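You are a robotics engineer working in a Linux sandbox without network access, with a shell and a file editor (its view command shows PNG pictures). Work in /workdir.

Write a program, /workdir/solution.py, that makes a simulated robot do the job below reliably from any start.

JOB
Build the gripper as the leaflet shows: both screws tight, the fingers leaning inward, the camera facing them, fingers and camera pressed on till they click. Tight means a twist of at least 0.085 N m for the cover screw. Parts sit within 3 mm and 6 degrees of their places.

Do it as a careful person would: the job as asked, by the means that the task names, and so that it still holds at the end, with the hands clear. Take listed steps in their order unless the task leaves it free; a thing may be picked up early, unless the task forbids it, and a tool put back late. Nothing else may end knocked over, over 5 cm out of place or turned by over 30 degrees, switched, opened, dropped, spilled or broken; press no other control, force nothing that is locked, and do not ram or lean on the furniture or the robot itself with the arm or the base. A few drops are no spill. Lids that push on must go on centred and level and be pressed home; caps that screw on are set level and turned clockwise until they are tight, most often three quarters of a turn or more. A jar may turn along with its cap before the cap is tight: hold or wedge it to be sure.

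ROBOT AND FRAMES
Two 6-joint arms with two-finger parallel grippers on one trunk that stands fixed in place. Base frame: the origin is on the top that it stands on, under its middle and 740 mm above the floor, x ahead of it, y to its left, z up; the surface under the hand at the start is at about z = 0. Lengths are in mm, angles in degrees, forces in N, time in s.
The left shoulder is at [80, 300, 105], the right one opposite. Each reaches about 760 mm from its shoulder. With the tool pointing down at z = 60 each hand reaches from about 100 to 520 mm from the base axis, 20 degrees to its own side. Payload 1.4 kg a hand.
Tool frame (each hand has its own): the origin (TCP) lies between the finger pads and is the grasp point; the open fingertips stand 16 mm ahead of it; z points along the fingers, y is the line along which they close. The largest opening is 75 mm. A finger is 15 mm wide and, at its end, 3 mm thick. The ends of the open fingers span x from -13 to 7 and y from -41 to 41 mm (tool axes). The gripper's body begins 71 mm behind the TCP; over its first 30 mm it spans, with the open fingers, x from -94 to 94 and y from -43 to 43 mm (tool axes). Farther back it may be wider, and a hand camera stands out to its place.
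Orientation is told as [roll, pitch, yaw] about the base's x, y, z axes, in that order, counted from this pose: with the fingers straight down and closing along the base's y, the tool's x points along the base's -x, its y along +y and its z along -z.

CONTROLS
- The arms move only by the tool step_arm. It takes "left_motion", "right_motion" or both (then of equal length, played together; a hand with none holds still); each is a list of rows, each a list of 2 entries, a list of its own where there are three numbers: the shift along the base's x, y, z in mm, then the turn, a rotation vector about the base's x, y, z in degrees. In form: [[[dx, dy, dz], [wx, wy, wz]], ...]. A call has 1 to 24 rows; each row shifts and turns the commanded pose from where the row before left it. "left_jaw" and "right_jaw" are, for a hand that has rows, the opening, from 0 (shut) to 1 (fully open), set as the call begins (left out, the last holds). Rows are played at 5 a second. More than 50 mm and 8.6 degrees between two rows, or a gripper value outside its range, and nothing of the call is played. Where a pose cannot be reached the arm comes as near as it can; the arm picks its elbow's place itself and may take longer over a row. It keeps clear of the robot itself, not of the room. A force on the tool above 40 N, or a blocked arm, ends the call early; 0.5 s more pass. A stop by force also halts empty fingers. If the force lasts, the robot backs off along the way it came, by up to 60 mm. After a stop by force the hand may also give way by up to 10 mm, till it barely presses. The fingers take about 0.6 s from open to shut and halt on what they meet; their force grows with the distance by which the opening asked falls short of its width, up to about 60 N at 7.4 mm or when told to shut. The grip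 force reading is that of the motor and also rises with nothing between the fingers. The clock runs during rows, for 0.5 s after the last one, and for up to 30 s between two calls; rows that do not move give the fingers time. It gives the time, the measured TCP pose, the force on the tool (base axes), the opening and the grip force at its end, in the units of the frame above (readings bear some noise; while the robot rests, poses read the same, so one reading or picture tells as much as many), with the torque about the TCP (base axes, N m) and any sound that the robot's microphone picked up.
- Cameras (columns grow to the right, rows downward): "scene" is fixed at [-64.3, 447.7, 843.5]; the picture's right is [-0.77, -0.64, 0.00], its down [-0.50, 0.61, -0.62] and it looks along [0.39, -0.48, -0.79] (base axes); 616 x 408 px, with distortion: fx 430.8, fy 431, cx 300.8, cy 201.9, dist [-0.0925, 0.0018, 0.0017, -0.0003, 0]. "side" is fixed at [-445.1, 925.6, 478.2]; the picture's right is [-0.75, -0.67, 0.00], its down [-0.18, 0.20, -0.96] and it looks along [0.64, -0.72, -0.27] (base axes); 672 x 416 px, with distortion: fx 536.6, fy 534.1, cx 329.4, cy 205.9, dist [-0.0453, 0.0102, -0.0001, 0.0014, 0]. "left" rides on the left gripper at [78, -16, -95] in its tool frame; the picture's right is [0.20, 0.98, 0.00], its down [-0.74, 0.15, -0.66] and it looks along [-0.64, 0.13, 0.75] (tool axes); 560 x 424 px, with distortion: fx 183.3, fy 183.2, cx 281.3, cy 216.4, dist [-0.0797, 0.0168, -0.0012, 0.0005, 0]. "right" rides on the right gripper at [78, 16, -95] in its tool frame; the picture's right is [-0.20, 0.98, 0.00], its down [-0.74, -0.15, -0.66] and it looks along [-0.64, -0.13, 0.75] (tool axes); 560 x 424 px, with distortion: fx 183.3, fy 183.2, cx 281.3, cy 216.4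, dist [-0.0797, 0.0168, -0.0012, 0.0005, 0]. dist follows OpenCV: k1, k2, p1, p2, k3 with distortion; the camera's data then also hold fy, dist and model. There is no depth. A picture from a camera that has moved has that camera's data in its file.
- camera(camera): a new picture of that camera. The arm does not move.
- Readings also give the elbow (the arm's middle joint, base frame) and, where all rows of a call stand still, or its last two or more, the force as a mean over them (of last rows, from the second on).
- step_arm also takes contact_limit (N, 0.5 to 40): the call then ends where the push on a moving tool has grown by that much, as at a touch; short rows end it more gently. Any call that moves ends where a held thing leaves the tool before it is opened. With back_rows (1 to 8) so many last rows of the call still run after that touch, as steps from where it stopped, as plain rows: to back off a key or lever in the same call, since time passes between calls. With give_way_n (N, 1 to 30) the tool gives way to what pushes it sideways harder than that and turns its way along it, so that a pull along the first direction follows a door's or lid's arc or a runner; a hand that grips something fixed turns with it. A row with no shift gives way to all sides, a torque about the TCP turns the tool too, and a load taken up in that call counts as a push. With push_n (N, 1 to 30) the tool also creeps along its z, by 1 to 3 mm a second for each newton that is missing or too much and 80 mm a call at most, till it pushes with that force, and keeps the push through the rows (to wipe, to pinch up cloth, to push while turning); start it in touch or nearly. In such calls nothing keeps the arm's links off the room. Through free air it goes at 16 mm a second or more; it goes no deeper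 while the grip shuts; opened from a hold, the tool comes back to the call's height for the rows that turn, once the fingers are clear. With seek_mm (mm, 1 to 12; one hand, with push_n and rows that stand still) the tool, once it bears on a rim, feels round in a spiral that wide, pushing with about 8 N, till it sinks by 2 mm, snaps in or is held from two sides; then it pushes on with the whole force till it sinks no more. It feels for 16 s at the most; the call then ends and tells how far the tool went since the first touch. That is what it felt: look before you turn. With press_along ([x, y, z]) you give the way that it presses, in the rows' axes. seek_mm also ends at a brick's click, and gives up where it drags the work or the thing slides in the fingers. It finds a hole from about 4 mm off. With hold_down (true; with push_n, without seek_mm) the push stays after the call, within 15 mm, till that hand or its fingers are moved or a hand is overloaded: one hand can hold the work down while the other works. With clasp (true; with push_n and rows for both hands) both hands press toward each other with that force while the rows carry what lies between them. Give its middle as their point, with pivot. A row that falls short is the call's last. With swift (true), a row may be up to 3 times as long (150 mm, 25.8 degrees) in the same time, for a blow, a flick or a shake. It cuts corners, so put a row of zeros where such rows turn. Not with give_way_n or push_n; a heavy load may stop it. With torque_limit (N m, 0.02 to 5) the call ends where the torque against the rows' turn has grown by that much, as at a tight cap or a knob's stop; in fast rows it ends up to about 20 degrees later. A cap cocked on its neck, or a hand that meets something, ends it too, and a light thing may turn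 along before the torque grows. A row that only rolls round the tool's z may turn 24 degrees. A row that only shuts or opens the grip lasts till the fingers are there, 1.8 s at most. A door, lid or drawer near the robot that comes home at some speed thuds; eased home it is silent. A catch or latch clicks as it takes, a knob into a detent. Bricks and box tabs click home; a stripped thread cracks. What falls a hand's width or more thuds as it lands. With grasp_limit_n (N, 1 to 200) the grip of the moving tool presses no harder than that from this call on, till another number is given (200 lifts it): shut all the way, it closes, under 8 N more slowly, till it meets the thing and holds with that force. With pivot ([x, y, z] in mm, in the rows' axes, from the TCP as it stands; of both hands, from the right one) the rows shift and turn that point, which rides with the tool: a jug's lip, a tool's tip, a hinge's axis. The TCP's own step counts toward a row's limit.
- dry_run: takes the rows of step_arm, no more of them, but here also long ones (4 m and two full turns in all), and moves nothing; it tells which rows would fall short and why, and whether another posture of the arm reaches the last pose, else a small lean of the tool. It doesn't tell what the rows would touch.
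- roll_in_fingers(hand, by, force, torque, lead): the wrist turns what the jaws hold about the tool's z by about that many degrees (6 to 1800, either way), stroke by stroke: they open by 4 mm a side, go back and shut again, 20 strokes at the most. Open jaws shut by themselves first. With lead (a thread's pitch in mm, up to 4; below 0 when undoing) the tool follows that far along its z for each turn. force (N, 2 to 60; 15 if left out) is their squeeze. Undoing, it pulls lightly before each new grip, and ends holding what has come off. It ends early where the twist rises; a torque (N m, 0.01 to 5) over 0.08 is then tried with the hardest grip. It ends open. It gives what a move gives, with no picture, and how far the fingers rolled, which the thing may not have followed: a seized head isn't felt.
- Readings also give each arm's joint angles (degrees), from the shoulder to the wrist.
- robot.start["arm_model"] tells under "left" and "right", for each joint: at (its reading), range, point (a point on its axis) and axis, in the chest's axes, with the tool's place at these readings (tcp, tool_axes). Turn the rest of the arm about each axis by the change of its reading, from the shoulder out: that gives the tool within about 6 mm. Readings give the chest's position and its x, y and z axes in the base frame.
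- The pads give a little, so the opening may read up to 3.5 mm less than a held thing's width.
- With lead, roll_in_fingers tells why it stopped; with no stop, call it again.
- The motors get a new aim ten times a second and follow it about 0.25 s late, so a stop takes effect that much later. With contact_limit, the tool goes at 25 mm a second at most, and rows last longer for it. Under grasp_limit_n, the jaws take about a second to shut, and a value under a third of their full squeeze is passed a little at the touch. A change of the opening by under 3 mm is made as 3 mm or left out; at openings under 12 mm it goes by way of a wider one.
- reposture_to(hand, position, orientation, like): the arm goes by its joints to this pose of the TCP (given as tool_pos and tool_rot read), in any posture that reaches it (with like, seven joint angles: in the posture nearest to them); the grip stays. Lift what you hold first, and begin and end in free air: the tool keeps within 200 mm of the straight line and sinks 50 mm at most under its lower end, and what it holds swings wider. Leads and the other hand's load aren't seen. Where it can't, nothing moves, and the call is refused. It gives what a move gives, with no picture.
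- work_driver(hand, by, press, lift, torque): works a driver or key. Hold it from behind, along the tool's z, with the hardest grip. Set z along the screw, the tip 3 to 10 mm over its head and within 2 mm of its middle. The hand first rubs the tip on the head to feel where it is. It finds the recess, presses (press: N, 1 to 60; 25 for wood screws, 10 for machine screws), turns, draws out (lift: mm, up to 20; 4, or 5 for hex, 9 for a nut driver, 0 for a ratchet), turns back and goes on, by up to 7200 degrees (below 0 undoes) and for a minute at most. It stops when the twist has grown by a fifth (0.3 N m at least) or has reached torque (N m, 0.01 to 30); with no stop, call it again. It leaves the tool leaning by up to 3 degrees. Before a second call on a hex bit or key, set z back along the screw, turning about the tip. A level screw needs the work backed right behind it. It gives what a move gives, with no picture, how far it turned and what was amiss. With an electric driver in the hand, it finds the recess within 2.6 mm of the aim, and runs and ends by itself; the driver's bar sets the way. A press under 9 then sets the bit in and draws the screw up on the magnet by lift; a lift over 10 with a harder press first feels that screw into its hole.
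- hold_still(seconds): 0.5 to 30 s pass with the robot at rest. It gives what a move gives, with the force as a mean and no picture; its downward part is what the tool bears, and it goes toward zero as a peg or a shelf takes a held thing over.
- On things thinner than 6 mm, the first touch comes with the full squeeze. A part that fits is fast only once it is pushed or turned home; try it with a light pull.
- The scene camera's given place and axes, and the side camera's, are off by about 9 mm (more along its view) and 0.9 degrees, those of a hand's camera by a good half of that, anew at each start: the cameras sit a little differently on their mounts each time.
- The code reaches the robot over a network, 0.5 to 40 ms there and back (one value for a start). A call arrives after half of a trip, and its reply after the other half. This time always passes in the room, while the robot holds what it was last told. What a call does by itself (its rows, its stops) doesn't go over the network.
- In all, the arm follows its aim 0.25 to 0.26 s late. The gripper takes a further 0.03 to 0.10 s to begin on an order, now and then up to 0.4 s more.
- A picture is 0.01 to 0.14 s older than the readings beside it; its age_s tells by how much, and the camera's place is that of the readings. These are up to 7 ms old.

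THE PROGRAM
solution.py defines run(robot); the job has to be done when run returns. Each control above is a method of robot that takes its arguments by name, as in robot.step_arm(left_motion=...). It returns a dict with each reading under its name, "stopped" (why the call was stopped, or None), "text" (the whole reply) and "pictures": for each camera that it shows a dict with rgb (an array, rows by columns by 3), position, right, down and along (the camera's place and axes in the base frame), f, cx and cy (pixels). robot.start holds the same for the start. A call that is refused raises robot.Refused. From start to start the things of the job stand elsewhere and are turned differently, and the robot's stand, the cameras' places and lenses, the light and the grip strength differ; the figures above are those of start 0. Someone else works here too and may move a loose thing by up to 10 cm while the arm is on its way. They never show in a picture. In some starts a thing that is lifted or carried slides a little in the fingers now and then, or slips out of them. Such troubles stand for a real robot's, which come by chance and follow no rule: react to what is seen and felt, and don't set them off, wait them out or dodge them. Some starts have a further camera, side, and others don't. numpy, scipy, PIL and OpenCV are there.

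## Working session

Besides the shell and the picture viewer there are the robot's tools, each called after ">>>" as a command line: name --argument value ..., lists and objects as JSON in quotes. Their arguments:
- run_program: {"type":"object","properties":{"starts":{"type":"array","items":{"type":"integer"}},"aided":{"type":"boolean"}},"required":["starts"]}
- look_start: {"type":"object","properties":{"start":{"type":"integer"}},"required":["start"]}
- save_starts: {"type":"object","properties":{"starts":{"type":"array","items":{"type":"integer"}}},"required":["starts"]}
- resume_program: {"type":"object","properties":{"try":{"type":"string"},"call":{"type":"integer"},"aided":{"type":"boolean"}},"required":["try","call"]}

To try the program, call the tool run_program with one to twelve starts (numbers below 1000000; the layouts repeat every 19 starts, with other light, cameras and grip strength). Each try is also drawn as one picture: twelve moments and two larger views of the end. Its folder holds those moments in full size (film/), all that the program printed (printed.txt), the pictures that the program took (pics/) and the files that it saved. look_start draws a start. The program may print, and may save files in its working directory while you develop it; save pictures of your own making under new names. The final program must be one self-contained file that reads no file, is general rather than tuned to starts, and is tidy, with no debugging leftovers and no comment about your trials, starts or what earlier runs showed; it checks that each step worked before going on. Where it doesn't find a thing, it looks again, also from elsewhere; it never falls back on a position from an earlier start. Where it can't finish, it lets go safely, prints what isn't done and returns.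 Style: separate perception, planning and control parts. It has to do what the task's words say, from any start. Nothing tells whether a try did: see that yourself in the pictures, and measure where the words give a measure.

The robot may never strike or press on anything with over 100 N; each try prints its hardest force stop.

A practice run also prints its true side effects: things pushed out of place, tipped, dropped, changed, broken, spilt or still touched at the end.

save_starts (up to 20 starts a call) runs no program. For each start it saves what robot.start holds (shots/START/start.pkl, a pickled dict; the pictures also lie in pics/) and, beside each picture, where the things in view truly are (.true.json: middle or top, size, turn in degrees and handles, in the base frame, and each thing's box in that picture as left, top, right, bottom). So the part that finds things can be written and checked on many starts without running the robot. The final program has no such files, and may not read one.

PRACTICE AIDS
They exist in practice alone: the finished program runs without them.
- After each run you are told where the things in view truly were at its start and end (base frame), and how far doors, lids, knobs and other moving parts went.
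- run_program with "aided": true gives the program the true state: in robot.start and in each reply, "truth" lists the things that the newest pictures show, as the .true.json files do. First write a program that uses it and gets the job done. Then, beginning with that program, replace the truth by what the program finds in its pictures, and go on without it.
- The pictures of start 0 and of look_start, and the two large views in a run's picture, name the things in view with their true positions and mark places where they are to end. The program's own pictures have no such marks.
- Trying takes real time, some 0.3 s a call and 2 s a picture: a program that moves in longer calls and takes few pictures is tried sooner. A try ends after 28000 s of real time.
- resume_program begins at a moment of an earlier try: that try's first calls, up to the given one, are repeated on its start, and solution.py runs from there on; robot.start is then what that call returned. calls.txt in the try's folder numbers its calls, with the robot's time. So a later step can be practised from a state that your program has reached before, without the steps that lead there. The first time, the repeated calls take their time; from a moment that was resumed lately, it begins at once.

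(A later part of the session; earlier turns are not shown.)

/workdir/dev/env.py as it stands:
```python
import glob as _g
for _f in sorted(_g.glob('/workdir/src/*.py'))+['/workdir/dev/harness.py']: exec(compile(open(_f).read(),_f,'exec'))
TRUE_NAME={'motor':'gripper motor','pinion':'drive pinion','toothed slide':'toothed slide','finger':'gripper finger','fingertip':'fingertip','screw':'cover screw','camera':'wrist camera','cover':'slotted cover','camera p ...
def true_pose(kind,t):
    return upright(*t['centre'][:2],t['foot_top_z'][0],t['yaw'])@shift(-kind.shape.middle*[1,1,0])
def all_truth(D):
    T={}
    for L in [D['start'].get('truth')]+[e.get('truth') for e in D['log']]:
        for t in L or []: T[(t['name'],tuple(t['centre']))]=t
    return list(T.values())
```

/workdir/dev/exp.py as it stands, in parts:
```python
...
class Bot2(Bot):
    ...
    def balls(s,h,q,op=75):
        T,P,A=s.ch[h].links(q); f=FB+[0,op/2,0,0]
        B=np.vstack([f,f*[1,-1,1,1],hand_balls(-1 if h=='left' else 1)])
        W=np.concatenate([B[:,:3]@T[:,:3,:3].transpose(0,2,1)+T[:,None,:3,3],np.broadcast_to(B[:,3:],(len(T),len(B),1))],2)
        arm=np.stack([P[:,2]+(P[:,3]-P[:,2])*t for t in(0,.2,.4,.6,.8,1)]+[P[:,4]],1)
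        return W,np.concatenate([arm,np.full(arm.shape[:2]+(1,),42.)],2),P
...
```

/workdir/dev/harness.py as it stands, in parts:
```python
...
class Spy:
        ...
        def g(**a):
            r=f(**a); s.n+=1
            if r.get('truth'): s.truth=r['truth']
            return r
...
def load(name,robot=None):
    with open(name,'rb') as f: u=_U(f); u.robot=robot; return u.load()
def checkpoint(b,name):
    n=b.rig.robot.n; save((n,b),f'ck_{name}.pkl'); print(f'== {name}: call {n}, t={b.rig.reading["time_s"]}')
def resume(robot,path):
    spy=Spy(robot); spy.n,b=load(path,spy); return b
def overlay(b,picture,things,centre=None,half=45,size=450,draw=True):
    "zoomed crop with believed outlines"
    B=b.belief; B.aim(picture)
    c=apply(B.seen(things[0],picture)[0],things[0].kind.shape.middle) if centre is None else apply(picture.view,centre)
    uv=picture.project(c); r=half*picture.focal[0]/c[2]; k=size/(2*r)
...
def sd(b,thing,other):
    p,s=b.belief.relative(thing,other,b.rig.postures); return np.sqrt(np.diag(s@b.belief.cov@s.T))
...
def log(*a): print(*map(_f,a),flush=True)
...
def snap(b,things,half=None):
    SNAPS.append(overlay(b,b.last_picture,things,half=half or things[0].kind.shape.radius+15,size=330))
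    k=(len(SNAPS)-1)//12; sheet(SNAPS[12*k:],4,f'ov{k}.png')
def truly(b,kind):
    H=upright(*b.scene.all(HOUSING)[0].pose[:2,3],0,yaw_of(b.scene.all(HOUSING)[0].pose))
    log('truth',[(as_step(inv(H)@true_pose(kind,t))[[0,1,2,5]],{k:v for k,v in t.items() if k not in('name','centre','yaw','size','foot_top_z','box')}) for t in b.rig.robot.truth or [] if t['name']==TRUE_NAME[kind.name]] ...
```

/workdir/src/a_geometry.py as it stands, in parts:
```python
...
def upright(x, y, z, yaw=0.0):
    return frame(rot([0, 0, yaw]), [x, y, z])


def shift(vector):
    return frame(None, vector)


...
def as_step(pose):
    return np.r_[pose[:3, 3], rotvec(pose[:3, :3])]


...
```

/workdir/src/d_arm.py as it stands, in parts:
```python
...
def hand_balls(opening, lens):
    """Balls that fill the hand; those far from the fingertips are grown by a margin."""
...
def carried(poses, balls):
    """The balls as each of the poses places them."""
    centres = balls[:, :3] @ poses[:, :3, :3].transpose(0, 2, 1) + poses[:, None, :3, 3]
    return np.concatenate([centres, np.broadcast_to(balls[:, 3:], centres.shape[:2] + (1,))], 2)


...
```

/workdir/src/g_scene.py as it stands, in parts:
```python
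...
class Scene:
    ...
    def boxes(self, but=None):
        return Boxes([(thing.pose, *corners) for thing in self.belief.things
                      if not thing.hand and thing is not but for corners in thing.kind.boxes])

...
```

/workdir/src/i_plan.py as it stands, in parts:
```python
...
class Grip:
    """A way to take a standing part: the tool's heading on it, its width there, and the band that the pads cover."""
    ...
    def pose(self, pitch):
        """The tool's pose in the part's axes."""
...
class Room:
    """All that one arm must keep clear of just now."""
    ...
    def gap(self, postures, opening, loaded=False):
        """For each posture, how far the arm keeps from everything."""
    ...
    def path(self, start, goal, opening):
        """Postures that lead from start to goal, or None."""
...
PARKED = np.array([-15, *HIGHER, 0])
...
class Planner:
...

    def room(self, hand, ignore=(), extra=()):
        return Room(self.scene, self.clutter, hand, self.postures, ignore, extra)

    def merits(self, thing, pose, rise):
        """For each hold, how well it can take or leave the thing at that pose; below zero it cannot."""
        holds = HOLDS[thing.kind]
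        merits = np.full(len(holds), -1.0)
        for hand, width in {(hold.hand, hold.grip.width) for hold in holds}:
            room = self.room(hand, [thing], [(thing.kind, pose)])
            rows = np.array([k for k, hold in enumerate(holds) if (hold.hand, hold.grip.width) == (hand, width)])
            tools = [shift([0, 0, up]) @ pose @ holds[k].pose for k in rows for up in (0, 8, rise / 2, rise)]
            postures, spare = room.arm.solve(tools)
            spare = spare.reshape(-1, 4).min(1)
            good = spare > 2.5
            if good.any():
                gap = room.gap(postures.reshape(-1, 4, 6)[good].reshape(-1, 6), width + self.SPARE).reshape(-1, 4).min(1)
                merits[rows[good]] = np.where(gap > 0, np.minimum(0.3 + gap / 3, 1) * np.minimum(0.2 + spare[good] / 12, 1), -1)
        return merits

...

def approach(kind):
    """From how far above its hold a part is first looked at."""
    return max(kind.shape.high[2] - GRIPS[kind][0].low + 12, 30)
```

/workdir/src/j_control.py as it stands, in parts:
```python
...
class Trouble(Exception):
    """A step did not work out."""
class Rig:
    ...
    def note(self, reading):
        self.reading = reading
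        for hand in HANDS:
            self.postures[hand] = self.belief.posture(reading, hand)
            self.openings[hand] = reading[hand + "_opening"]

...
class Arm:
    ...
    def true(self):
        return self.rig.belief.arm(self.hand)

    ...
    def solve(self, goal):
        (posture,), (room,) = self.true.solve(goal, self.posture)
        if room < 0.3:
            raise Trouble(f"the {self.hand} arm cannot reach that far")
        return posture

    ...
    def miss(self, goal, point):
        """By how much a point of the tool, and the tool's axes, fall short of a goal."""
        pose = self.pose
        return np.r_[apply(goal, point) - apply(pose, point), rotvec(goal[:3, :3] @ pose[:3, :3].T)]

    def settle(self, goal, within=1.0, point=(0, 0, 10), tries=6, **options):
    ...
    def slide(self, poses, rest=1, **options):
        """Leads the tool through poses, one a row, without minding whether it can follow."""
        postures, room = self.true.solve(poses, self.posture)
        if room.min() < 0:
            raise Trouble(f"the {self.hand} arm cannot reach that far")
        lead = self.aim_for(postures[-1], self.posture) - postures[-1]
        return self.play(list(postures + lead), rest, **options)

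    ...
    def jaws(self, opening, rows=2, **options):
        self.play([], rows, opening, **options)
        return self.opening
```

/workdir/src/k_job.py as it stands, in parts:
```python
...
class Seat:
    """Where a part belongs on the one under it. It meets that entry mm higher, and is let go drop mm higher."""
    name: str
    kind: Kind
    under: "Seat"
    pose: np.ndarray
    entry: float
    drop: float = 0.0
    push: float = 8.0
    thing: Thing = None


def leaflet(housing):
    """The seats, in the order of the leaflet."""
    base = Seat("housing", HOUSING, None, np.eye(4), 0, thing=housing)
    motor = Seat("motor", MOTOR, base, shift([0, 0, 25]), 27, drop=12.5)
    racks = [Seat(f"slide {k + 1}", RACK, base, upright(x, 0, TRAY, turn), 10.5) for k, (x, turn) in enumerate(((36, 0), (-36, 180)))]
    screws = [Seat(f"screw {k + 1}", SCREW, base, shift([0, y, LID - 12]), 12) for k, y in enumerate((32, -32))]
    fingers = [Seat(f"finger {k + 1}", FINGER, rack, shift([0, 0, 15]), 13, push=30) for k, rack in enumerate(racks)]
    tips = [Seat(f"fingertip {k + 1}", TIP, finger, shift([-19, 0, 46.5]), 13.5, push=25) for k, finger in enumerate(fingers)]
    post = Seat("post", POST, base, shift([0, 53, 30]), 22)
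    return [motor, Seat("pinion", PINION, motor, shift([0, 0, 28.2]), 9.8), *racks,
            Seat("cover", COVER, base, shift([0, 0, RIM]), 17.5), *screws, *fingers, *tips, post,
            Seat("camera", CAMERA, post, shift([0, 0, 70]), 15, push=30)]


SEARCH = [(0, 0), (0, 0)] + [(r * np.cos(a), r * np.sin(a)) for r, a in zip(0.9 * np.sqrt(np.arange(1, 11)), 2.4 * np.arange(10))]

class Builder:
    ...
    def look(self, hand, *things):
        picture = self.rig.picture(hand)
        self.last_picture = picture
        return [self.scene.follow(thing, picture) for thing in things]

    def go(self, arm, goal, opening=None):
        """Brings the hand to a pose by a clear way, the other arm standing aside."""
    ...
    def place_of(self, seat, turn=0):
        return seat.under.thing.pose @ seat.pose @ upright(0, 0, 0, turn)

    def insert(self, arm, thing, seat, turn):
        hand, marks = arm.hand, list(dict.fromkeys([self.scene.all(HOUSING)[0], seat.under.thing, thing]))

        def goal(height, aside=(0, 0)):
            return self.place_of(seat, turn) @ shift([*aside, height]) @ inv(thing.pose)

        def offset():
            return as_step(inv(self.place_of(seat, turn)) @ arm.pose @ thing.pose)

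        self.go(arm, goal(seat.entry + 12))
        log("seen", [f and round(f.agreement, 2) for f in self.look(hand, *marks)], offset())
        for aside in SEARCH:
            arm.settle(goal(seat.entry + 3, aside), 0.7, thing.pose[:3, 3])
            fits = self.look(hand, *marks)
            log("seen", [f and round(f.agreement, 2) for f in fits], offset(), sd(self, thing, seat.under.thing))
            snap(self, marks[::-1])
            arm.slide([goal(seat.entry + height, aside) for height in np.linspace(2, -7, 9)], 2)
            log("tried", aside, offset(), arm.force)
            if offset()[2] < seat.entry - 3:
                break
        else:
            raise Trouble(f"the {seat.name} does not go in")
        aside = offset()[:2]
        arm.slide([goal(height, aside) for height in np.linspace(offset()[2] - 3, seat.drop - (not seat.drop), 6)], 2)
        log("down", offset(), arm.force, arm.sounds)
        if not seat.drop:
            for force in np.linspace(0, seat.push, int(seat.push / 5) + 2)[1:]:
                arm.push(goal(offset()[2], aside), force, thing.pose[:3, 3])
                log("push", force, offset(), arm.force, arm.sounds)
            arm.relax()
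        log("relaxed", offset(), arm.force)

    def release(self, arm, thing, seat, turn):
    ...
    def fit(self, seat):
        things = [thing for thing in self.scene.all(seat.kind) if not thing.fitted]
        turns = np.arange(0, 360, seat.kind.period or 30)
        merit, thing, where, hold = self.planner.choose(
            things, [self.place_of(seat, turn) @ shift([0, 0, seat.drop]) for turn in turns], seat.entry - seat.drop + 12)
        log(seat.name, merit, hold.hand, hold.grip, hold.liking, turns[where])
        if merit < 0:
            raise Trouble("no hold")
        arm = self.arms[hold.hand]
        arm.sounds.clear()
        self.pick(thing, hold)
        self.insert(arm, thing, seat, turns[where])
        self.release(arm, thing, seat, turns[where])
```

View /workdir/runs/015_start0/ov0.png

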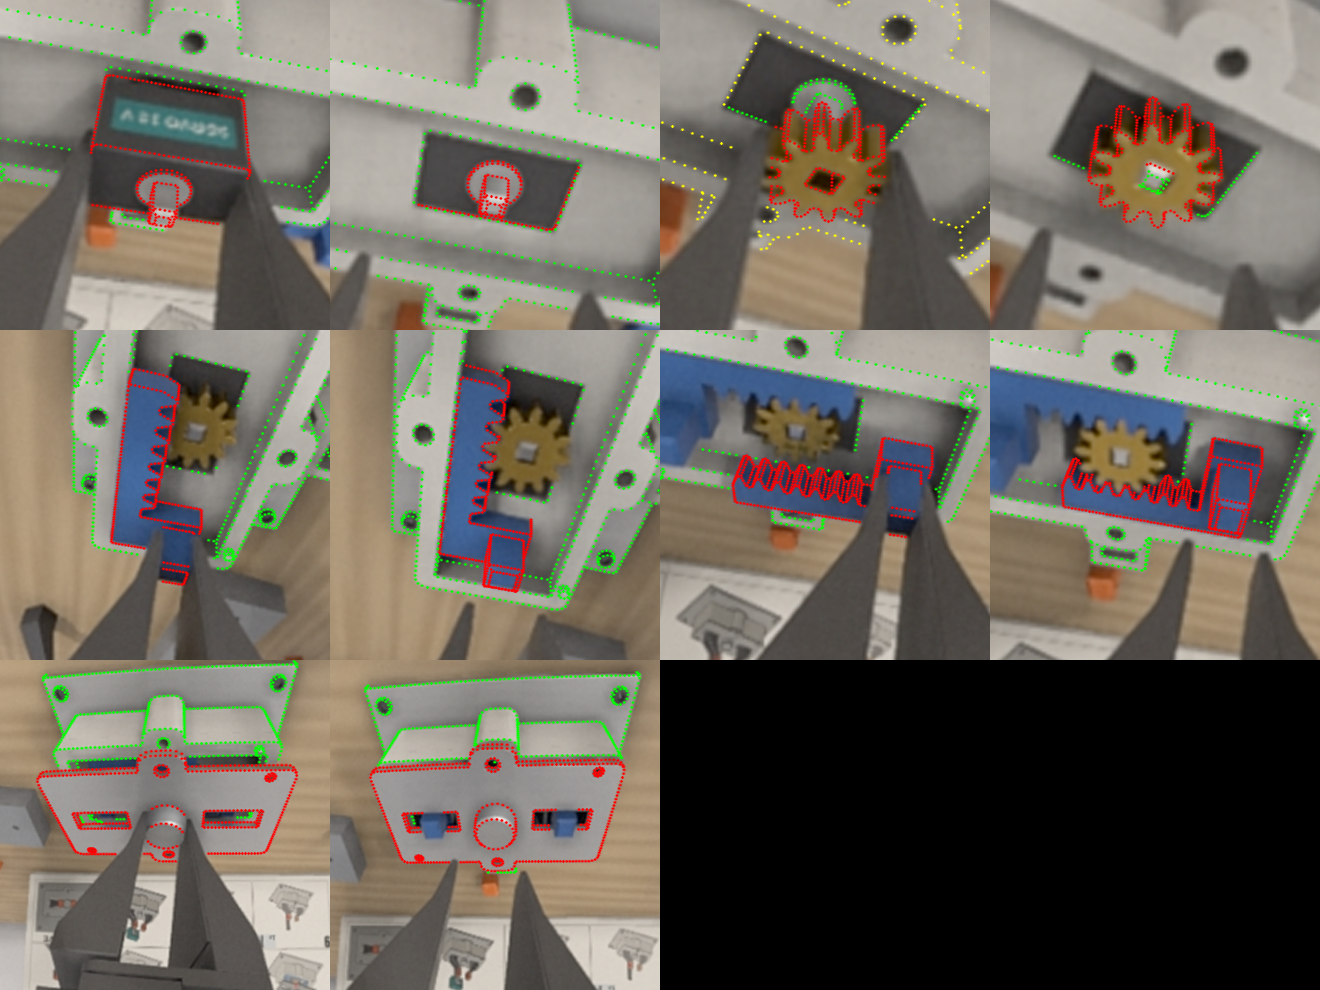

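```bash
cd /workdir; cat dev/leaf.py; ls pics | head -30; cat shots/0/pics/000_scene.true.json | python3 -c "
import json,sys
for t in json.load(sys.stdin): print({k:v for k,v in t.items() if k!='box'})" | cut -c1-330
```

```text
from mont import *
D=pickle.load(open('/workdir/runs/006_start0/log.pkl','rb'))
n=np.array([-.866,0,.5]); u=np.array([.5,0,.866]); c=np.array([599,20,133.])
ims={}
for e in D['log']:
    if e['tag'].startswith('leaf'):
        i,j=int(e['tag'][4]),int(e['tag'][5]); P=c+u*(1-i)*88-u*15+[0,(1.5-j)*100,0]
        ims[(i,j)]=upright(e['pic'],P,62,440,gain=1.2)
montage([ims[k] for k in sorted(ims)],4)Traceback (most recent call last):
  File "<string>", line 3, in <module>
    for t in json.load(sys.stdin): print({k:v for k,v in t.items() if k!='box'})
                                                         ^^^^^^^
AttributeError: 'str' object has no attribute 'items'
```

View /workdir/start0/pics/000_scene.png

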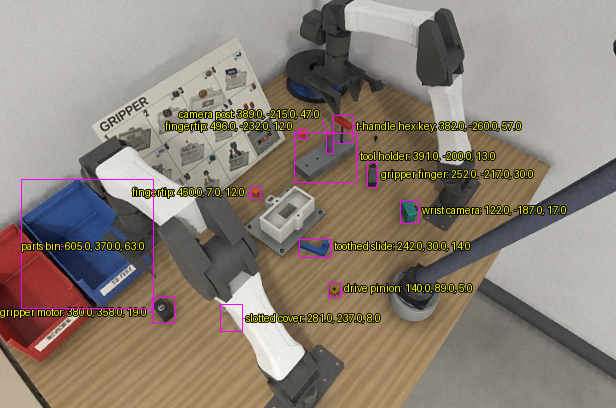

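```bash
cd /workdir/dev; python3 leaf.py; python3 -c "
import json
d=json.load(open('/workdir/shots/0/pics/000_scene.true.json')); print(d.keys() if isinstance(d,dict) else d)
for t in d['things'] if 'things' in d else []: print({k:v for k,v in t.items() if k!='box'})" | cut -c1-300
```

```text
dict_keys(['time_s', 'things'])
{'name': 'gripper motor', 'centre': [380.0, 358.0, 19.0], 'size': [40.0, 24.0, 38.0], 'yaw': -7.0, 'tilt': 0, 'foot_top_z': [0.0, 38.0]}
{'name': 'drive pinion', 'centre': [140.0, 89.0, 5.0], 'size': [28.0, 28.0, 9.0], 'yaw': -9.0, 'tilt': 0, 'foot_top_z': [0.0, 9.0]}
{'name': 'toothed slide', 'centre': [242.0, 30.0, 14.0], 'size': [62.0, 32.0, 28.0], 'yaw': -165.0, 'tilt': 0, 'foot_top_z': [0.0, 28.0]}
{'name': 'toothed slide', 'centre': [410.0, 124.0, 14.0], 'size': [62.0, 32.0, 28.0], 'yaw': -12.0, 'tilt': 0, 'foot_top_z': [0.0, 28.0]}
{'name': 'slotted cover', 'centre': [281.0, 237.0, 8.0], 'size': [124.0, 80.0, 16.0], 'yaw': 162.0, 'tilt': 0, 'foot_top_z': [0.0, 16.0]}
{'name': 'fingertip', 'centre': [450.0, 7.0, 12.0], 'size': [14.0, 18.0, 23.0], 'yaw': -83.0, 'tilt': 0, 'foot_top_z': [0.0, 23.0]}
{'name': 'fingertip', 'centre': [496.0, -232.0, 12.0], 'size': [14.0, 18.0, 23.0], 'yaw': 116.0, 'tilt': 0, 'foot_top_z': [0.0, 23.0]}
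{'name': 'camera post', 'centre': [389.0, -215.0, 47.0], 'size': [14.0, 8.0, 85.0], 'yaw': -98.0, 'tilt': 0, 'foot_top_z': [4.0, 89.0]}
{'name': 'cover screw', 'centre': [368.0, -25.0, 17.0], 'size': [10.0, 10.0, 18.0], 'yaw': -172.0, 'tilt': 0, 'foot_top_z': [8.0, 26.0]}
{'name': 'cover screw', 'centre': [327.0, -348.0, 9.0], 'size': [10.0, 10.0, 18.0], 'yaw': 89.0, 'tilt': 0, 'foot_top_z': [0.0, 18.0]}
{'name': 'gripper finger', 'centre': [407.0, 221.0, 30.0], 'size': [34.0, 22.0, 60.0], 'yaw': 158.0, 'tilt': 0, 'foot_top_z': [0.0, 60.0]}
{'name': 'gripper finger', 'centre': [252.0, -217.0, 30.0], 'size': [34.0, 22.0, 60.0], 'yaw': 128.0, 'tilt': 0, 'foot_top_z': [0.0, 60.0]}
{'name': 'wrist camera', 'centre': [122.0, -187.0, 17.0], 'size': [42.0, 32.0, 34.0], 'yaw': -36.0, 'tilt': 0, 'foot_top_z': [0.0, 34.0]}
{'name': 't-handle hex key', 'centre': [382.0, -260.0, 57.0], 'size': [16.0, 56.0, 106.0], 'yaw': -98.0, 'tilt': 2, 'foot_top_z': [4.0, 110.0]}
{'name': 'tool holder', 'centre': [391.0, -200.0, 13.0], 'size': [170.0, 60.0, 26.0], 'yaw': -98.0, 'tilt': 0, 'foot_top_z': [0.0, 26.0]}
{'name': 'parts bin', 'centre': [605.0, 370.0, 63.0], 'size': [150.0, 235.0, 125.0], 'yaw': -90.0, 'tilt': 0, 'foot_top_z': [0.0, 125.0], 'handles': [[491.0, 370.0, 65.0]]}
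```

View /tmp/a.png

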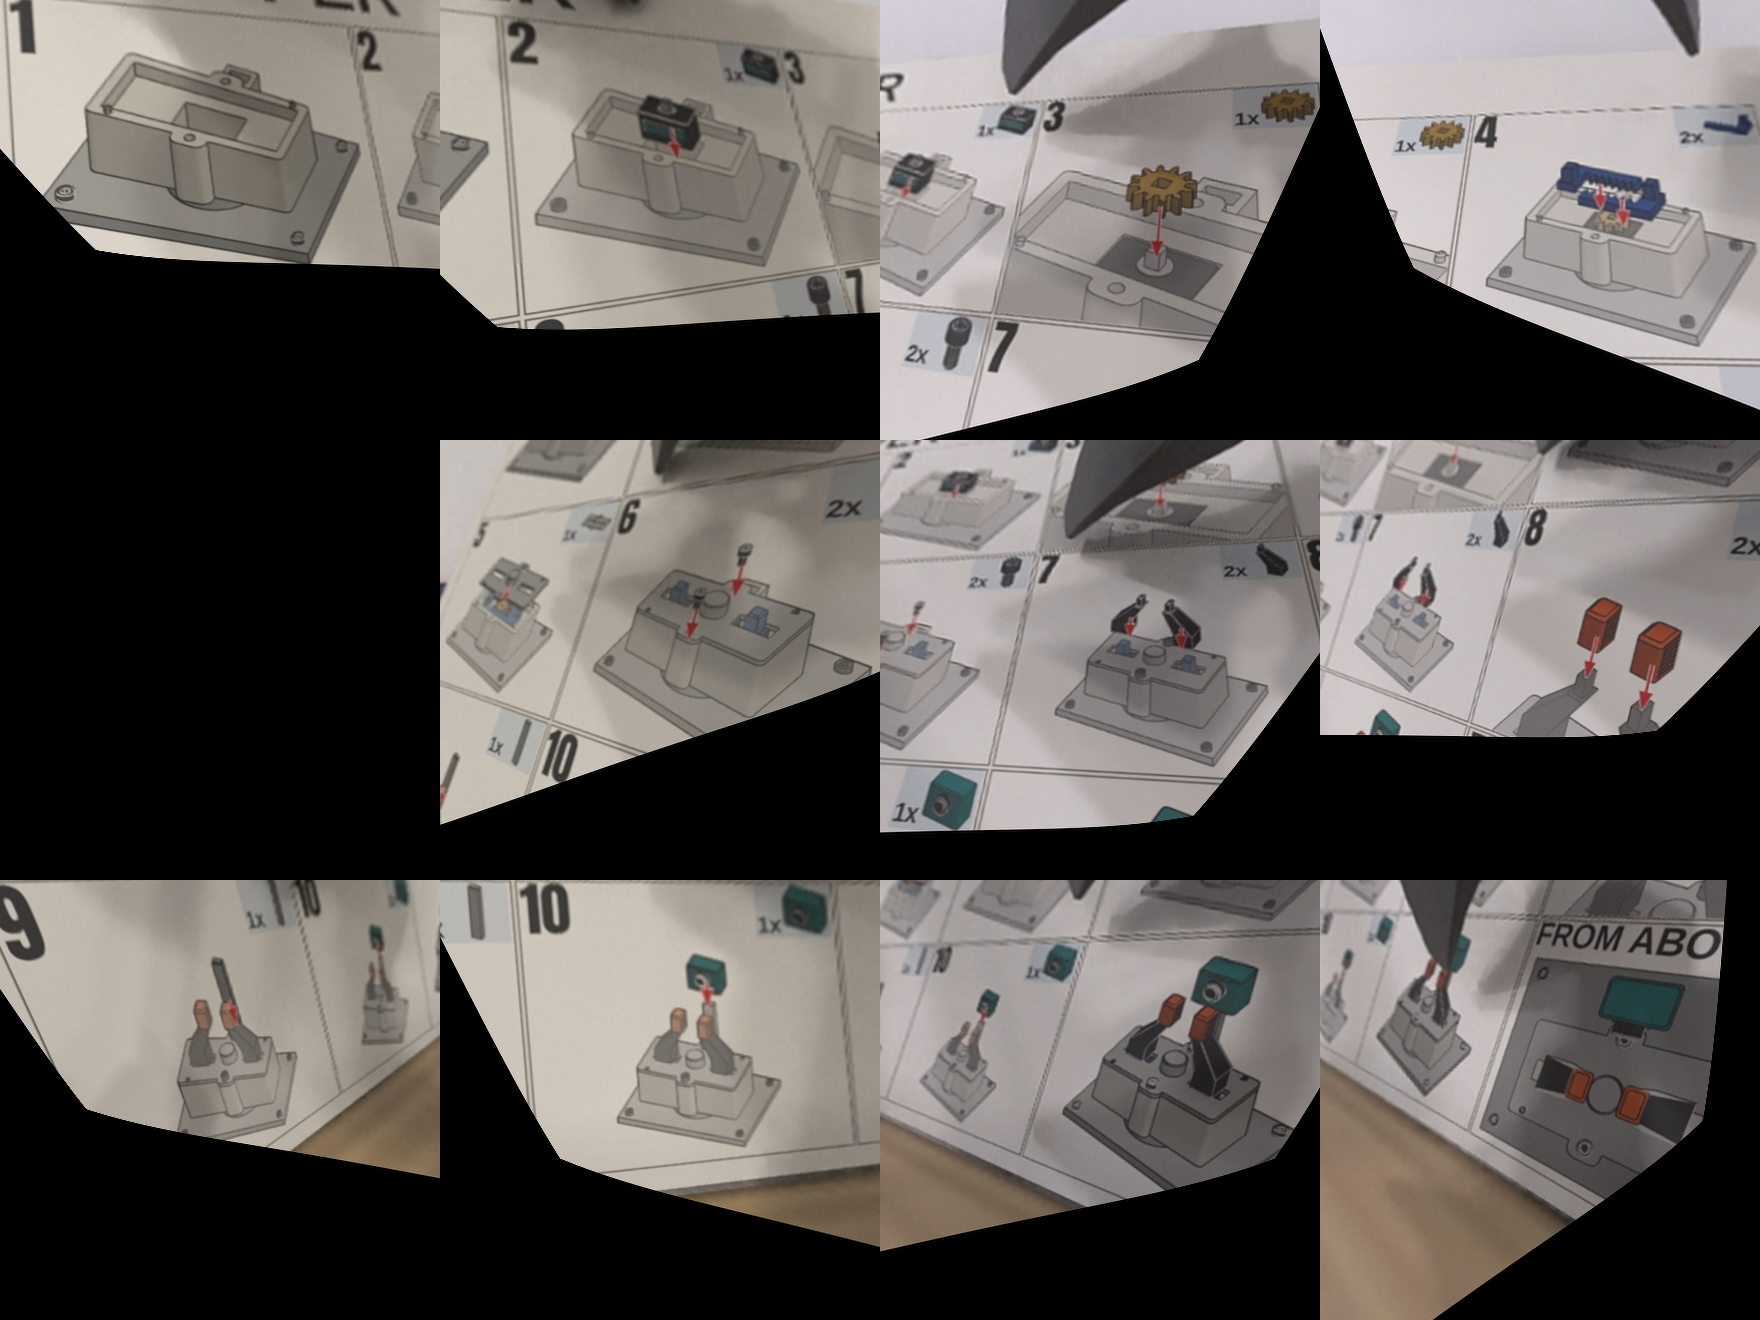

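```bash
cd /workdir; python3 - <<'E'
import re
p='src/k_job.py'; s=open(p).read()
s=s.replace('''    """Where a part belongs on the one under it. It meets that entry mm higher, and is let go drop mm higher."""
    name: str
    kind: Kind
    under: "Seat"
    pose: np.ndarray
    entry: float
''','''    """Where a part belongs on the one under it. It can catch on ledges so much higher, and is let go drop mm higher."""
    name: str
    kind: Kind
    under: "Seat"
    pose: np.ndarray
    ledges: tuple
''')
a=s.index('    base = Seat("housing"'); b=s.index('SEARCH =')
s=s[:a]+'''    base = Seat("housing", HOUSING, None, np.eye(4), (), thing=housing)
    motor = Seat("motor", MOTOR, base, shift([0, 0, 24.5]), (27.5,), drop=13)
    racks = [Seat(f"slide {k + 1}", RACK, base, upright(x, 0, TRAY, turn), (10.5,)) for k, (x, turn) in enumerate(((36, 0), (-36, 180)))]
    screws = [Seat(f"screw {k + 1}", SCREW, base, shift([0, y, LID - 4]), (4,), push=4) for k, y in enumerate((32, -32))]
    fingers = [Seat(f"finger {k + 1}", FINGER, rack, shift([0, 0, 15]), (13,), push=30) for k, rack in enumerate(racks)]
    tips = [Seat(f"fingertip {k + 1}", TIP, finger, shift([-19, 0, 46.5]), (13.5,), push=25) for k, finger in enumerate(fingers)]
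    post = Seat("post", POST, base, shift([0, 53, 30]), (22,))
    return [motor, Seat("pinion", PINION, motor, shift([0, 0, 28]), (10,)), *racks,
            Seat("cover", COVER, base, shift([0, 0, RIM]), (17.5, 4)), *screws, *fingers, *tips, post,
            Seat("camera", CAMERA, post, shift([0, 0, 70]), (15,), push=30)]


'''+s[b:]
s=s.replace('SEARCH = [(0, 0), (0, 0)] + [(r * np.cos(a), r * np.sin(a)) for r, a in zip(0.9 * np.sqrt(np.arange(1, 11)), 2.4 * np.arange(10))]',
 'SEARCH = np.array([0.55 * np.sqrt(max(k - 2, 0)) * np.array([np.cos(2.4 * k), np.sin(2.4 * k)]) for k in range(18)])')
a=s.index('        self.go(arm, goal(seat.entry + 12))'); b=s.index('        if not seat.drop:')
s=s[:a]+'''        self.go(arm, goal(seat.ledges[0] + 12))
        log("seen", [f and round(f.agreement, 2) for f in self.look(hand, *marks)], offset())
        for ledge in seat.ledges:
            drift = np.zeros(2)
            for aside in SEARCH:
                arm.settle(goal(ledge + 2.5, aside - drift), 0.7, thing.pose[:3, 3])
                fits = self.look(hand, *marks)
                log("seen", [f and round(f.agreement, 2) for f in fits], offset(), sd(self, thing, seat.under.thing))
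                snap(self, marks[::-1])
                arm.slide([goal(ledge + height, aside - drift) for height in np.linspace(1.5, -7, 9)], 2)
                log("tried", aside, drift, offset(), arm.force)
                if offset()[2] < ledge - min(3, 0.55 * ledge):
                    break
                drift += 0.4 * (offset()[:2] - aside)
            else:
                raise Trouble(f"the {seat.name} does not go in")
        aside = offset()[:2] / 2
        arm.slide([goal(height, aside) for height in np.linspace(offset()[2] - 3, seat.drop - (not seat.drop), 6)], 2)
        log("down", offset(), arm.force, arm.sounds)
'''+s[b:]
s=s.replace('seat.entry - seat.drop + 12','seat.ledges[0] - seat.drop + 12')
s=s.replace('''        self.insert(arm, thing, seat, turns[where])
''','''        self.insert(arm, thing, seat, turns[where])
        if seat.kind is SCREW:
            return checkpoint(self, "screwheld")
''')
open(p,'w').write(s)
p='dev/harness.py'; s=open(p).read()
s=s.replace('''spy.n,b=load(path,spy); return b''','''spy.n,b=load(path,spy)
    if hasattr(b,'seats'):
        old={s.name:s.thing for s in b.seats}; b.seats=leaflet(b.scene.all(HOUSING)[0])
        for s in b.seats: s.thing=old.get(s.name)
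    return b''')
open(p,'w').write(s)
E
cat > solution.py <<'E'
import sys; sys.path.insert(0,'/workdir/dev')
from env import *
def run(robot):
    b=resume(robot,'/workdir/runs/015_start0/ck_slide2.pkl')
    log([t.pose[:3,3] for t in b.scene.all(SCREW)])
    for seat in b.seats[4:6]:
        b.fit(seat); truly(b,seat.kind); checkpoint(b,seat.name.replace(' ',''))
E
```

```text
(no output)
```

>>> resume_program --try "015_start0" --call 148 --aided true

```text
start 0: the program crashed; ended at 278 s after 27 calls; force stops 0; side effects: none; picture: runs/016_start0/film.png
truly, at the start (base frame, mm): gripper motor middle [380.0, 358.0, 19.0], turned -7.0 degrees; drive pinion middle [140.0, 89.0, 5.0], turned -9.0 degrees; toothed slide middle [242.0, 30.0, 14.0], turned -165.0 degrees; toothed slide middle [410.0, 124.0, 14.0], turned -12.0 degrees; slotted cover middle [281.0, 237.0, 8.0], turned 162.0 degrees; fingertip middle [450.0, 7.0, 12.0], turned -83.0 degrees; fingertip middle [496.0, -232.0, 12.0], turned 116.0 degrees; camera post middle [389.0, -215.0, 47.0], turned -98.0 degrees; cover screw middle [368.0, -25.0, 17.0], turned -172.0 degrees; cover screw middle [327.0, -348.0, 9.0], turned 89.0 degrees; gripper finger middle [407.0, 221.0, 30.0], turned 158.0 degrees; gripper finger middle [252.0, -217.0, 30.0], turned 128.0 degrees; wrist camera middle [122.0, -187.0, 17.0], turned -36.0 degrees; t-handle hex key middle [382.0, -260.0, 57.0], turned -98.0 degrees; tool holder middle [391.0, -200.0, 13.0], turned -98.0 degrees; parts bin middle [605.0, 370.0, 63.0], turned -90.0 degrees
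truly, at the end (base frame, mm): gripper motor middle [330.0, 20.0, 43.0], turned -90.0 degrees; drive pinion middle [330.0, 20.0, 57.0], turned 90.0 degrees; toothed slide middle [322.0, 7.0, 66.0], turned -90.0 degrees; toothed slide middle [338.0, 33.0, 66.0], turned 90.0 degrees; slotted cover middle [330.0, 20.0, 71.0], turned -90.0 degrees; fingertip middle [450.0, 7.0, 12.0], turned -83.0 degrees; fingertip middle [496.0, -232.0, 12.0], turned 116.0 degrees; camera post middle [389.0, -215.0, 47.0], turned -98.0 degrees; cover screw middle [327.0, -348.0, 9.0], turned 89.0 degrees; gripper finger middle [407.0, 221.0, 30.0], turned 158.0 degrees; gripper finger middle [252.0, -217.0, 30.0], turned 128.0 degrees; wrist camera middle [122.0, -187.0, 17.0], turned -36.0 degrees; t-handle hex key middle [382.0, -260.0, 57.0], turned -98.0 degrees; tool holder middle [391.0, -200.0, 13.0], turned -98.0 degrees; leaflet middle [619.0, 20.0, 133.0], turned -90.0 degrees; filament spool middle [615.0, -450.0, 31.0], turned -71.0 degrees
([326.50 -349.19 0.00])
cover 0.97 left Grip(yaw=75, width=21.9, low=6, bite=9, flat=False) 0.97 0
before [-0.43 -0.37 -0.07 0.07 0.09 0.38] 30.80
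opening 20.50 59.70 [-0.14 -0.45 -0.07 0.07 0.09 0.38]
after [-0.19 -0.54 0.08 0.28 -0.04 0.39] (0.88,0.76) 20.50
seen (0.94,0.90) [-1.02 0.19 28.78 0.03 0.03 -0.27]
seen (0.94,0.90) [0.28 0.14 20.08 -0.07 -0.35 0.03] [0.16 0.26 0.32 0.15 0.12 0.13]
tried [0.00 0.00] [0.00 0.00] [0.14 0.62 9.39 0.24 -0.03 -0.01] [0.56 -0.45 -0.80]
seen (0.96,0.86) [0.02 0.66 6.27 0.23 -0.02 0.03] [0.16 0.25 0.30 0.13 0.11 0.12]
tried [0.00 0.00] [0.00 0.00] [-0.00 0.17 -0.02 0.04 0.04 0.03] [1.16 -1.29 2.58]
down [-0.10 0.36 0.09 0.04 0.04 0.03] [-0.32 0.55 -0.83] ()
push 4.00 [-0.34 0.48 -0.40 0.07 0.14 0.05] [0.69 -1.33 3.10] ()
push 8.00 [-0.28 0.61 -1.10 0.10 0.23 0.07] [-0.03 -0.71 6.15] ()
relaxed [-0.43 1.01 0.19 0.17 0.11 0.15] [-0.30 -0.30 -0.60]
left (0.96,0.90) [0.09 0.07 0.32 0.12 -0.14 -0.16] ()
truth (([-0.29 -0.10 63.00 0.07],{'tilt': 0}))
== cover: call 175, t=277.6
screw 1 -1.00 left Grip(yaw=15, width=9.9, low=12.8, bite=5, flat=False) 1.00 0
Traceback (most recent call last):
  File "solution.py", line 7, in run
    b.fit(seat); truly(b,seat.kind); checkpoint(b,seat.name.replace(' ',''))
    ~~~~~^^^^^^
  File "/workdir/src/k_job.py", line 187, in fit
    raise Trouble("no hold")
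env.Trouble: no hold
```

```bash
cd /workdir; cat > dev/d1.py <<'E'
from env import *
b=resume(type('R',(),dict(start=None,Refused=None)),'/workdir/runs/016_start0/ck_cover.pkl')
t=b.scene.all(SCREW)[0]; seat=b.seats[5]
P=b.planner
log(P.merits(t,t.pose,approach(SCREW)))
for seat in b.seats[5:7]:
    log(b.place_of(seat)[:3,3]); log(P.merits(t,b.place_of(seat),16))
room=P.room('right',[t],[(SCREW,b.place_of(seat))])
for h in HOLDS[SCREW][12:]:
    T=b.place_of(seat)@h.pose
    q,r=room.arm.solve(T); balls=carried(T[None],hand_balls(19,room.lens)); g=room.boxes.gap(balls)[0]
    log(h.grip.yaw,q[0],r,room.gap(q,19),g.min(),balls[0,g.argmin()])
E
cd dev; python3 d1.py
```

```text
[-1.00 -1.00 -1.00 -1.00 -1.00 -1.00 -1.00 -1.00 -1.00 -1.00 -1.00 -1.00 -1.00 -1.00 -1.00 -1.00 -1.00 -1.00 -1.00 0.43 -1.00 1.00 1.00 1.00]
[362.10 19.67 62.51]
[0.42 -1.00 -1.00 0.68 0.99 0.75 -1.00 -1.00 -1.00 -1.00 1.00 0.71 -1.00 -1.00 -1.00 -1.00 -1.00 -1.00 -1.00 -1.00 -1.00 -1.00 -1.00 -1.00]
[298.10 19.75 62.51]
[1.00 1.00 1.00 1.00 1.00 -1.00 -1.00 -1.00 -1.00 0.92 1.00 1.00 -1.00 -1.00 -1.00 -1.00 -1.00 -1.00 -1.00 -1.00 -1.00 -1.00 -1.00 -1.00]
15 [47.54 22.46 85.37 72.39 88.72 121.27] [-3.27] [-102.19] -86.38 [336.00 17.25 175.81 21.44]
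45 [46.54 27.65 77.87 74.71 88.73 90.27] [13.29] [-102.85] -85.67 [355.48 13.18 175.81 21.88]
75 [47.26 33.35 69.10 77.77 88.72 60.99] [10.23] [-97.60] -97.60 [340.73 8.26 265.81 40.15]
105 [49.30 38.20 61.22 80.78 88.70 33.03] [7.22] [-90.66] -90.66 [340.76 31.13 265.81 40.15]
135 [52.08 40.74 56.92 82.51 88.68 5.80] [5.49] [-83.32] -83.33 [315.18 19.85 175.81 21.44]
165 [55.01 39.92 58.23 81.98 88.65 -21.26] [6.02] [-82.11] -82.11 [289.66 34.63 175.81 21.44]
195 [57.52 36.11 64.48 79.51 88.63 -48.76] [8.49] [-83.10] -83.10 [283.35 28.43 175.80 21.44]
225 [59.00 30.66 73.07 76.35 88.62 -77.27] [11.65] [-91.19] -91.19 [266.87 51.03 265.80 40.15]
255 [58.95 25.03 81.49 73.56 88.62 -107.32] [10.68] [-96.98] -96.98 [255.41 31.24 265.80 40.15]
285 [57.26 20.38 88.08 71.64 88.64 -126.00] [-99.00] [-105.85] -82.86 [283.22 28.21 175.80 21.44]
315 [55.54 16.66 93.10 70.36 88.66 -126.00] [-99.00] [-100.63] -79.75 [279.94 33.43 154.80 15.35]
345 [49.60 18.36 90.95 70.89 88.70 126.00] [-99.00] [-92.38] -73.42 [307.95 30.95 207.99 14.04]
```

```bash
cd /workdir; python3 - <<'E'
p='src/i_plan.py'; s=open(p).read()
s=s.replace('''            room = self.room(hand, [thing], [(thing.kind, pose)])
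''','''            room = Room(self.scene, self.clutter, hand, dict.fromkeys(HANDS, PARKED), [thing], [(thing.kind, pose)])
''')
s=s.replace('''    def room(self, hand, ignore=(), extra=()):
        return Room(self.scene, self.clutter, hand, self.postures, ignore, extra)''','''    def room(self, hand):
        return Room(self.scene, self.clutter, hand, self.postures)''')
open(p,'w').write(s)
E
cat > solution.py <<'E'
import sys; sys.path.insert(0,'/workdir/dev')
from env import *
def run(robot):
    b=resume(robot,'/workdir/runs/016_start0/ck_cover.pkl')
    for seat in b.seats[5:6]:
        b.fit(seat); truly(b,seat.kind)
E
```

```text
(no output)
```

>>> resume_program --try "016_start0" --call 175 --aided true

```text
start 0: the program ran to its end; ended at 315 s after 25 calls; force stops 0; side effects: grip screw1 is still touched; picture: runs/017_start0/film.png
truly, at the start (base frame, mm): gripper motor middle [380.0, 358.0, 19.0], turned -7.0 degrees; drive pinion middle [140.0, 89.0, 5.0], turned -9.0 degrees; toothed slide middle [242.0, 30.0, 14.0], turned -165.0 degrees; toothed slide middle [410.0, 124.0, 14.0], turned -12.0 degrees; slotted cover middle [281.0, 237.0, 8.0], turned 162.0 degrees; fingertip middle [450.0, 7.0, 12.0], turned -83.0 degrees; fingertip middle [496.0, -232.0, 12.0], turned 116.0 degrees; camera post middle [389.0, -215.0, 47.0], turned -98.0 degrees; cover screw middle [368.0, -25.0, 17.0], turned -172.0 degrees; cover screw middle [327.0, -348.0, 9.0], turned 89.0 degrees; gripper finger middle [407.0, 221.0, 30.0], turned 158.0 degrees; gripper finger middle [252.0, -217.0, 30.0], turned 128.0 degrees; wrist camera middle [122.0, -187.0, 17.0], turned -36.0 degrees; t-handle hex key middle [382.0, -260.0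, 57.0], turned -98.0 degrees; tool holder middle [391.0, -200.0, 13.0], turned -98.0 degrees; parts bin middle [605.0, 370.0, 63.0], turned -90.0 degrees
truly, at the end (base frame, mm): toothed slide middle [322.0, 7.0, 66.0], turned -90.0 degrees; toothed slide middle [338.0, 33.0, 66.0], turned 90.0 degrees; slotted cover middle [330.0, 20.0, 71.0], turned -90.0 degrees; fingertip middle [450.0, 7.0, 12.0], turned -83.0 degrees; fingertip middle [496.0, -232.0, 12.0], turned 116.0 degrees; camera post middle [389.0, -215.0, 47.0], turned -98.0 degrees; cover screw middle [368.0, -25.0, 17.0], turned -172.0 degrees; cover screw middle [362.0, 20.0, 70.0], turned -34.0 degrees; gripper finger middle [407.0, 221.0, 30.0], turned 158.0 degrees; gripper finger middle [252.0, -217.0, 30.0], turned 128.0 degrees; wrist camera middle [122.0, -187.0, 17.0], turned -36.0 degrees; tool holder middle [391.0, -200.0, 13.0], turned -98.0 degrees; leaflet middle [619.0, 20.0, 133.0], turned -90.0 degrees; t-handle hex key middle [382.0, -260.0, 57.0], turned -98.0 degrees; parts bin middle [605.0, 370.0, 63.0], turned -90.0 degrees; parts bin middle [605.0, 530.0, 63.0], turned -88.0 degrees
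screw 1 0.47 right Grip(yaw=285, width=9.9, low=12.8, bite=5, flat=False) 1.00 330
before [0.04 -1.12 -0.51 -0.03 -0.07 -0.09] 18.20
opening 8.40 60.10 [0.30 -1.05 -0.51 -0.03 -0.07 -0.09]
after [0.30 -1.05 -0.51 -0.03 -0.07 -0.09] None 8.40
seen (0.89,0.66) [1.50 -2.17 17.29 -0.17 0.16 0.02]
seen (0.91,0.74) [-0.20 -1.28 5.51 -0.02 -0.11 0.46] [0.21 0.43 0.63 0.52 0.25 4.42]
tried [0.00 0.00] [0.00 0.00] [-0.10 0.68 -1.66 -0.20 0.15 0.06] [0.81 2.11 2.34]
down [0.10 0.13 -1.67 -0.24 -0.07 0.06] [-1.57 -1.33 -2.48] ()
push 4.00 [0.11 -0.23 -2.47 -0.36 0.00 0.06] [-0.51 -0.62 2.94] ()
relaxed [-0.24 0.41 -2.07 -0.27 0.03 0.06] [-0.40 0.50 0.00]
== screwheld: call 200, t=315.3
truth (([44.64 37.83 8.00 -81.95],{'tilt': 0}),([-0.35 31.79 61.00 56.05],{'tilt': 0}))
```

```bash
cd /workdir; cat > solution.py <<'E'
import sys; sys.path.insert(0,'/workdir/dev')
from env import *
def run(robot):
    b=resume(robot,'/workdir/runs/017_start0/ck_screwheld.pkl')
    arm=b.arms['right']; seat=b.seats[5]; thing=b.scene.all(SCREW)[0]
    def off(): return as_step(inv(b.place_of(seat))@arm.pose@thing.pose)
    log(off(),arm.posture)
    for k in range(3):
        r=b.rig.robot.roll_in_fingers(hand='right',by=720,force=15,torque=0.12,lead=1)
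        b.rig.note(r); arm.aim=arm.posture+arm.sag
        print(r['text'][:900] if k==0 else {k:v for k,v in r.items() if not k.startswith(('left','right','chest','text','truth'))}); log(off(),arm.posture,arm.opening)
        b.look('right'); truly(b,SCREW); snap(b,[thing])
E
```

```text
(no output)
```

>>> resume_program --try "017_start0" --call 200 --aided true

```text
start 0: the program ran to its end; ended at 323 s after 6 calls; force stops 0; side effects: grip screw1 is still touched; picture: runs/018_start0/film.png
truly, at the start (base frame, mm): gripper motor middle [380.0, 358.0, 19.0], turned -7.0 degrees; drive pinion middle [140.0, 89.0, 5.0], turned -9.0 degrees; toothed slide middle [242.0, 30.0, 14.0], turned -165.0 degrees; toothed slide middle [410.0, 124.0, 14.0], turned -12.0 degrees; slotted cover middle [281.0, 237.0, 8.0], turned 162.0 degrees; fingertip middle [450.0, 7.0, 12.0], turned -83.0 degrees; fingertip middle [496.0, -232.0, 12.0], turned 116.0 degrees; camera post middle [389.0, -215.0, 47.0], turned -98.0 degrees; cover screw middle [368.0, -25.0, 17.0], turned -172.0 degrees; cover screw middle [327.0, -348.0, 9.0], turned 89.0 degrees; gripper finger middle [407.0, 221.0, 30.0], turned 158.0 degrees; gripper finger middle [252.0, -217.0, 30.0], turned 128.0 degrees; wrist camera middle [122.0, -187.0, 17.0], turned -36.0 degrees; t-handle hex key middle [382.0, -260.0, 57.0], turned -98.0 degrees; tool holder middle [391.0, -200.0, 13.0], turned -98.0 degrees; parts bin middle [605.0, 370.0, 63.0], turned -90.0 degrees
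truly, at the end (base frame, mm): gripper motor middle [330.0, 20.0, 43.0], turned -90.0 degrees; toothed slide middle [322.0, 7.0, 66.0], turned -90.0 degrees; toothed slide middle [338.0, 33.0, 66.0], turned 90.0 degrees; slotted cover middle [330.0, 20.0, 71.0], turned -90.0 degrees; fingertip middle [450.0, 7.0, 12.0], turned -83.0 degrees; fingertip middle [496.0, -232.0, 12.0], turned 116.0 degrees; camera post middle [389.0, -215.0, 47.0], turned -98.0 degrees; cover screw middle [368.0, -25.0, 17.0], turned -172.0 degrees; cover screw middle [362.0, 20.0, 69.0], turned -75.0 degrees; gripper finger middle [407.0, 221.0, 30.0], turned 158.0 degrees; gripper finger middle [252.0, -217.0, 30.0], turned 128.0 degrees; wrist camera middle [122.0, -187.0, 17.0], turned -36.0 degrees; tool holder middle [391.0, -200.0, 13.0], turned -98.0 degrees; leaflet middle [619.0, 20.0, 133.0], turned -90.0 degrees; t-handle hex key middle [382.0, -260.0, 57.0], turned -98.0 degrees; parts bin middle [605.0, 370.0, 63.0], turned -90.0 degrees
[-0.00 0.48 -2.07 -0.25 0.10 -29.94] [50.98 34.46 67.56 78.02 88.48 -115.01]
time_s: 319.1
left_tool_pos: [273.3, 353.1, 181.3]
left_tool_rot: [-0.2, -8.5, 15.1]
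left_contact_force: [0.9, -0.3, -0.2]
left_moment: [0.03, 0.0, 0.04]
left_opening: 29.6
left_grip_force: 0.1
left_joint angles: [-14.2, -8.2, 0.0, 98.4, 81.3, 90.0, 1.0]
left_elbow: [43.1, 296.1, 365.9]
right_tool_pos: [363.8, 18.6, 89.1]
right_tool_rot: [0.4, -1.6, 126.5]
right_contact_force: [-1.3, -3.5, -2.1]
right_moment: [-0.03, 0.02, 0.0]
right_opening: 8.7
right_grip_force: 18.5
right_joint angles: [51.3, 42.8, 0.0, 53.7, 83.4, 88.4, -75.2]
right_elbow: [185.0, -143.9, 299.0]
chest position: [-0.0, 0.1, 104.8]
chest axes: [[1.0, 0.0, 0.0], [0.0, 1.0, 0.0], [0.0, 0.0, 1.0]]
fingers rolled: 40.0
strokes: 1
stopped: the arm has no room for the strokes
[0.38 -0.85 -2.00 -0.46 0.14 -69.43] [51.26 42.83 53.62 83.53 88.35 -75.23] 8.70
truth (([44.64 37.83 8.00 -81.95],{'tilt': 0}),([-0.35 31.79 60.00 16.05],{'tilt': 0}))
{'stopped': 'the arm has no room for the strokes', 'time_s': 321.2, 'fingers rolled': 0.0, 'strokes': 0, 'pictures': {}}
[1.40 0.61 -1.81 -0.52 0.20 -69.76] [51.17 42.87 53.50 83.57 88.25 -75.13] 8.70
truth (([44.64 37.83 8.00 -81.95],{'tilt': 0}),([-0.35 31.79 60.00 16.05],{'tilt': 0}))
{'stopped': 'the arm has no room for the strokes', 'time_s': 323.3, 'fingers rolled': 0.0, 'strokes': 0, 'pictures': {}}
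[1.54 0.66 -1.81 -0.55 0.11 -69.86] [51.14 43.02 53.24 83.78 88.23 -75.06] 8.70
truth (([44.64 37.83 8.00 -81.95],{'tilt': 0}),([-0.35 31.79 60.00 15.05],{'tilt': 0}))
```

```bash
cd /workdir; python3 - <<'E'
p='src/i_plan.py'; s=open(p).read()
s=s.replace('''

def approach(kind):''','''
    def stroke(self, screw, place):
        """The hand that can turn a screw farthest in one go, and its poses on the way, clockwise."""
        headings, best = np.arange(360, 0, -7.5), (None, [])
        tools = np.array([place @ Grip(heading, 9.9, 13.8, 4).pose(0) for heading in headings])
        for hand in HANDS:
            room = Room(self.scene, self.clutter, hand, dict.fromkeys(HANDS, PARKED), [screw])
            postures, spare = room.arm.solve(tools)
            good = (spare > 4) & (room.gap(postures, 21) > -0.5)
            high = room.arm.solve(shift([0, 0, 25]) @ tools)[1] > 2
            for first in np.flatnonzero(good & high):
                rows = list(itertools.takewhile(lambda k: good[k], np.roll(np.arange(len(good)), -first)[:24]))
                while rows and not high[rows[-1]]:
                    rows.pop()
                if len(rows) > len(best[1]):
                    best = hand, tools[rows]
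        return best


def approach(kind):''')
open(p,'w').write(s)
E
cat > solution.py <<'E'
import sys; sys.path.insert(0,'/workdir/dev')
from env import *
def run(robot):
    b=resume(robot,'/workdir/runs/017_start0/ck_screwheld.pkl')
    arm=b.arms['right']; seat=b.seats[5]; thing=b.scene.all(SCREW)[0]
    seat.pose=shift([0,32,60.8])
    b.release(arm,thing,seat,330)
    H=b.scene.all(HOUSING)[0]
    place=lambda: H.pose@shift([0,32,LID-12])
    hand,tools=b.planner.stroke(thing,place()); log(hand,len(tools))
    rel=inv(place())@tools
    arm=b.arms[hand]
    b.go(arm,shift([0,0,25])@tools[0],20)
    log([f and f.agreement for f in b.look(hand,H,thing)])
    for k in range(18):
        tools=place()@rel
        arm.settle(tools[0],1.2)
        m0=arm.miss(tools[0],[0,0,13])
        arm.jaws(0,4,grasp_limit_n=20)
        o=arm.opening; g=b.rig.reading[hand+'_grip_force']
        st=arm.slide(tools[1:],3)
        r=b.rig.reading
        log(k,m0[:3],o,g,st,arm.miss(tools[-1],[0,0,13]),arm.force,np.array(r[hand+'_moment']),(arm.aim-arm.posture)[5],arm.sounds)
        if k==0: print(r['text'][-600:])
        arm.jaws(20,2)
        if k%3==2 or k>11: b.look(hand); truly(b,SCREW)
        arm.slide(tools[::-1][1:],0)
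        if k==9: checkpoint(b,'s9')
E
```

```text
(no output)
```

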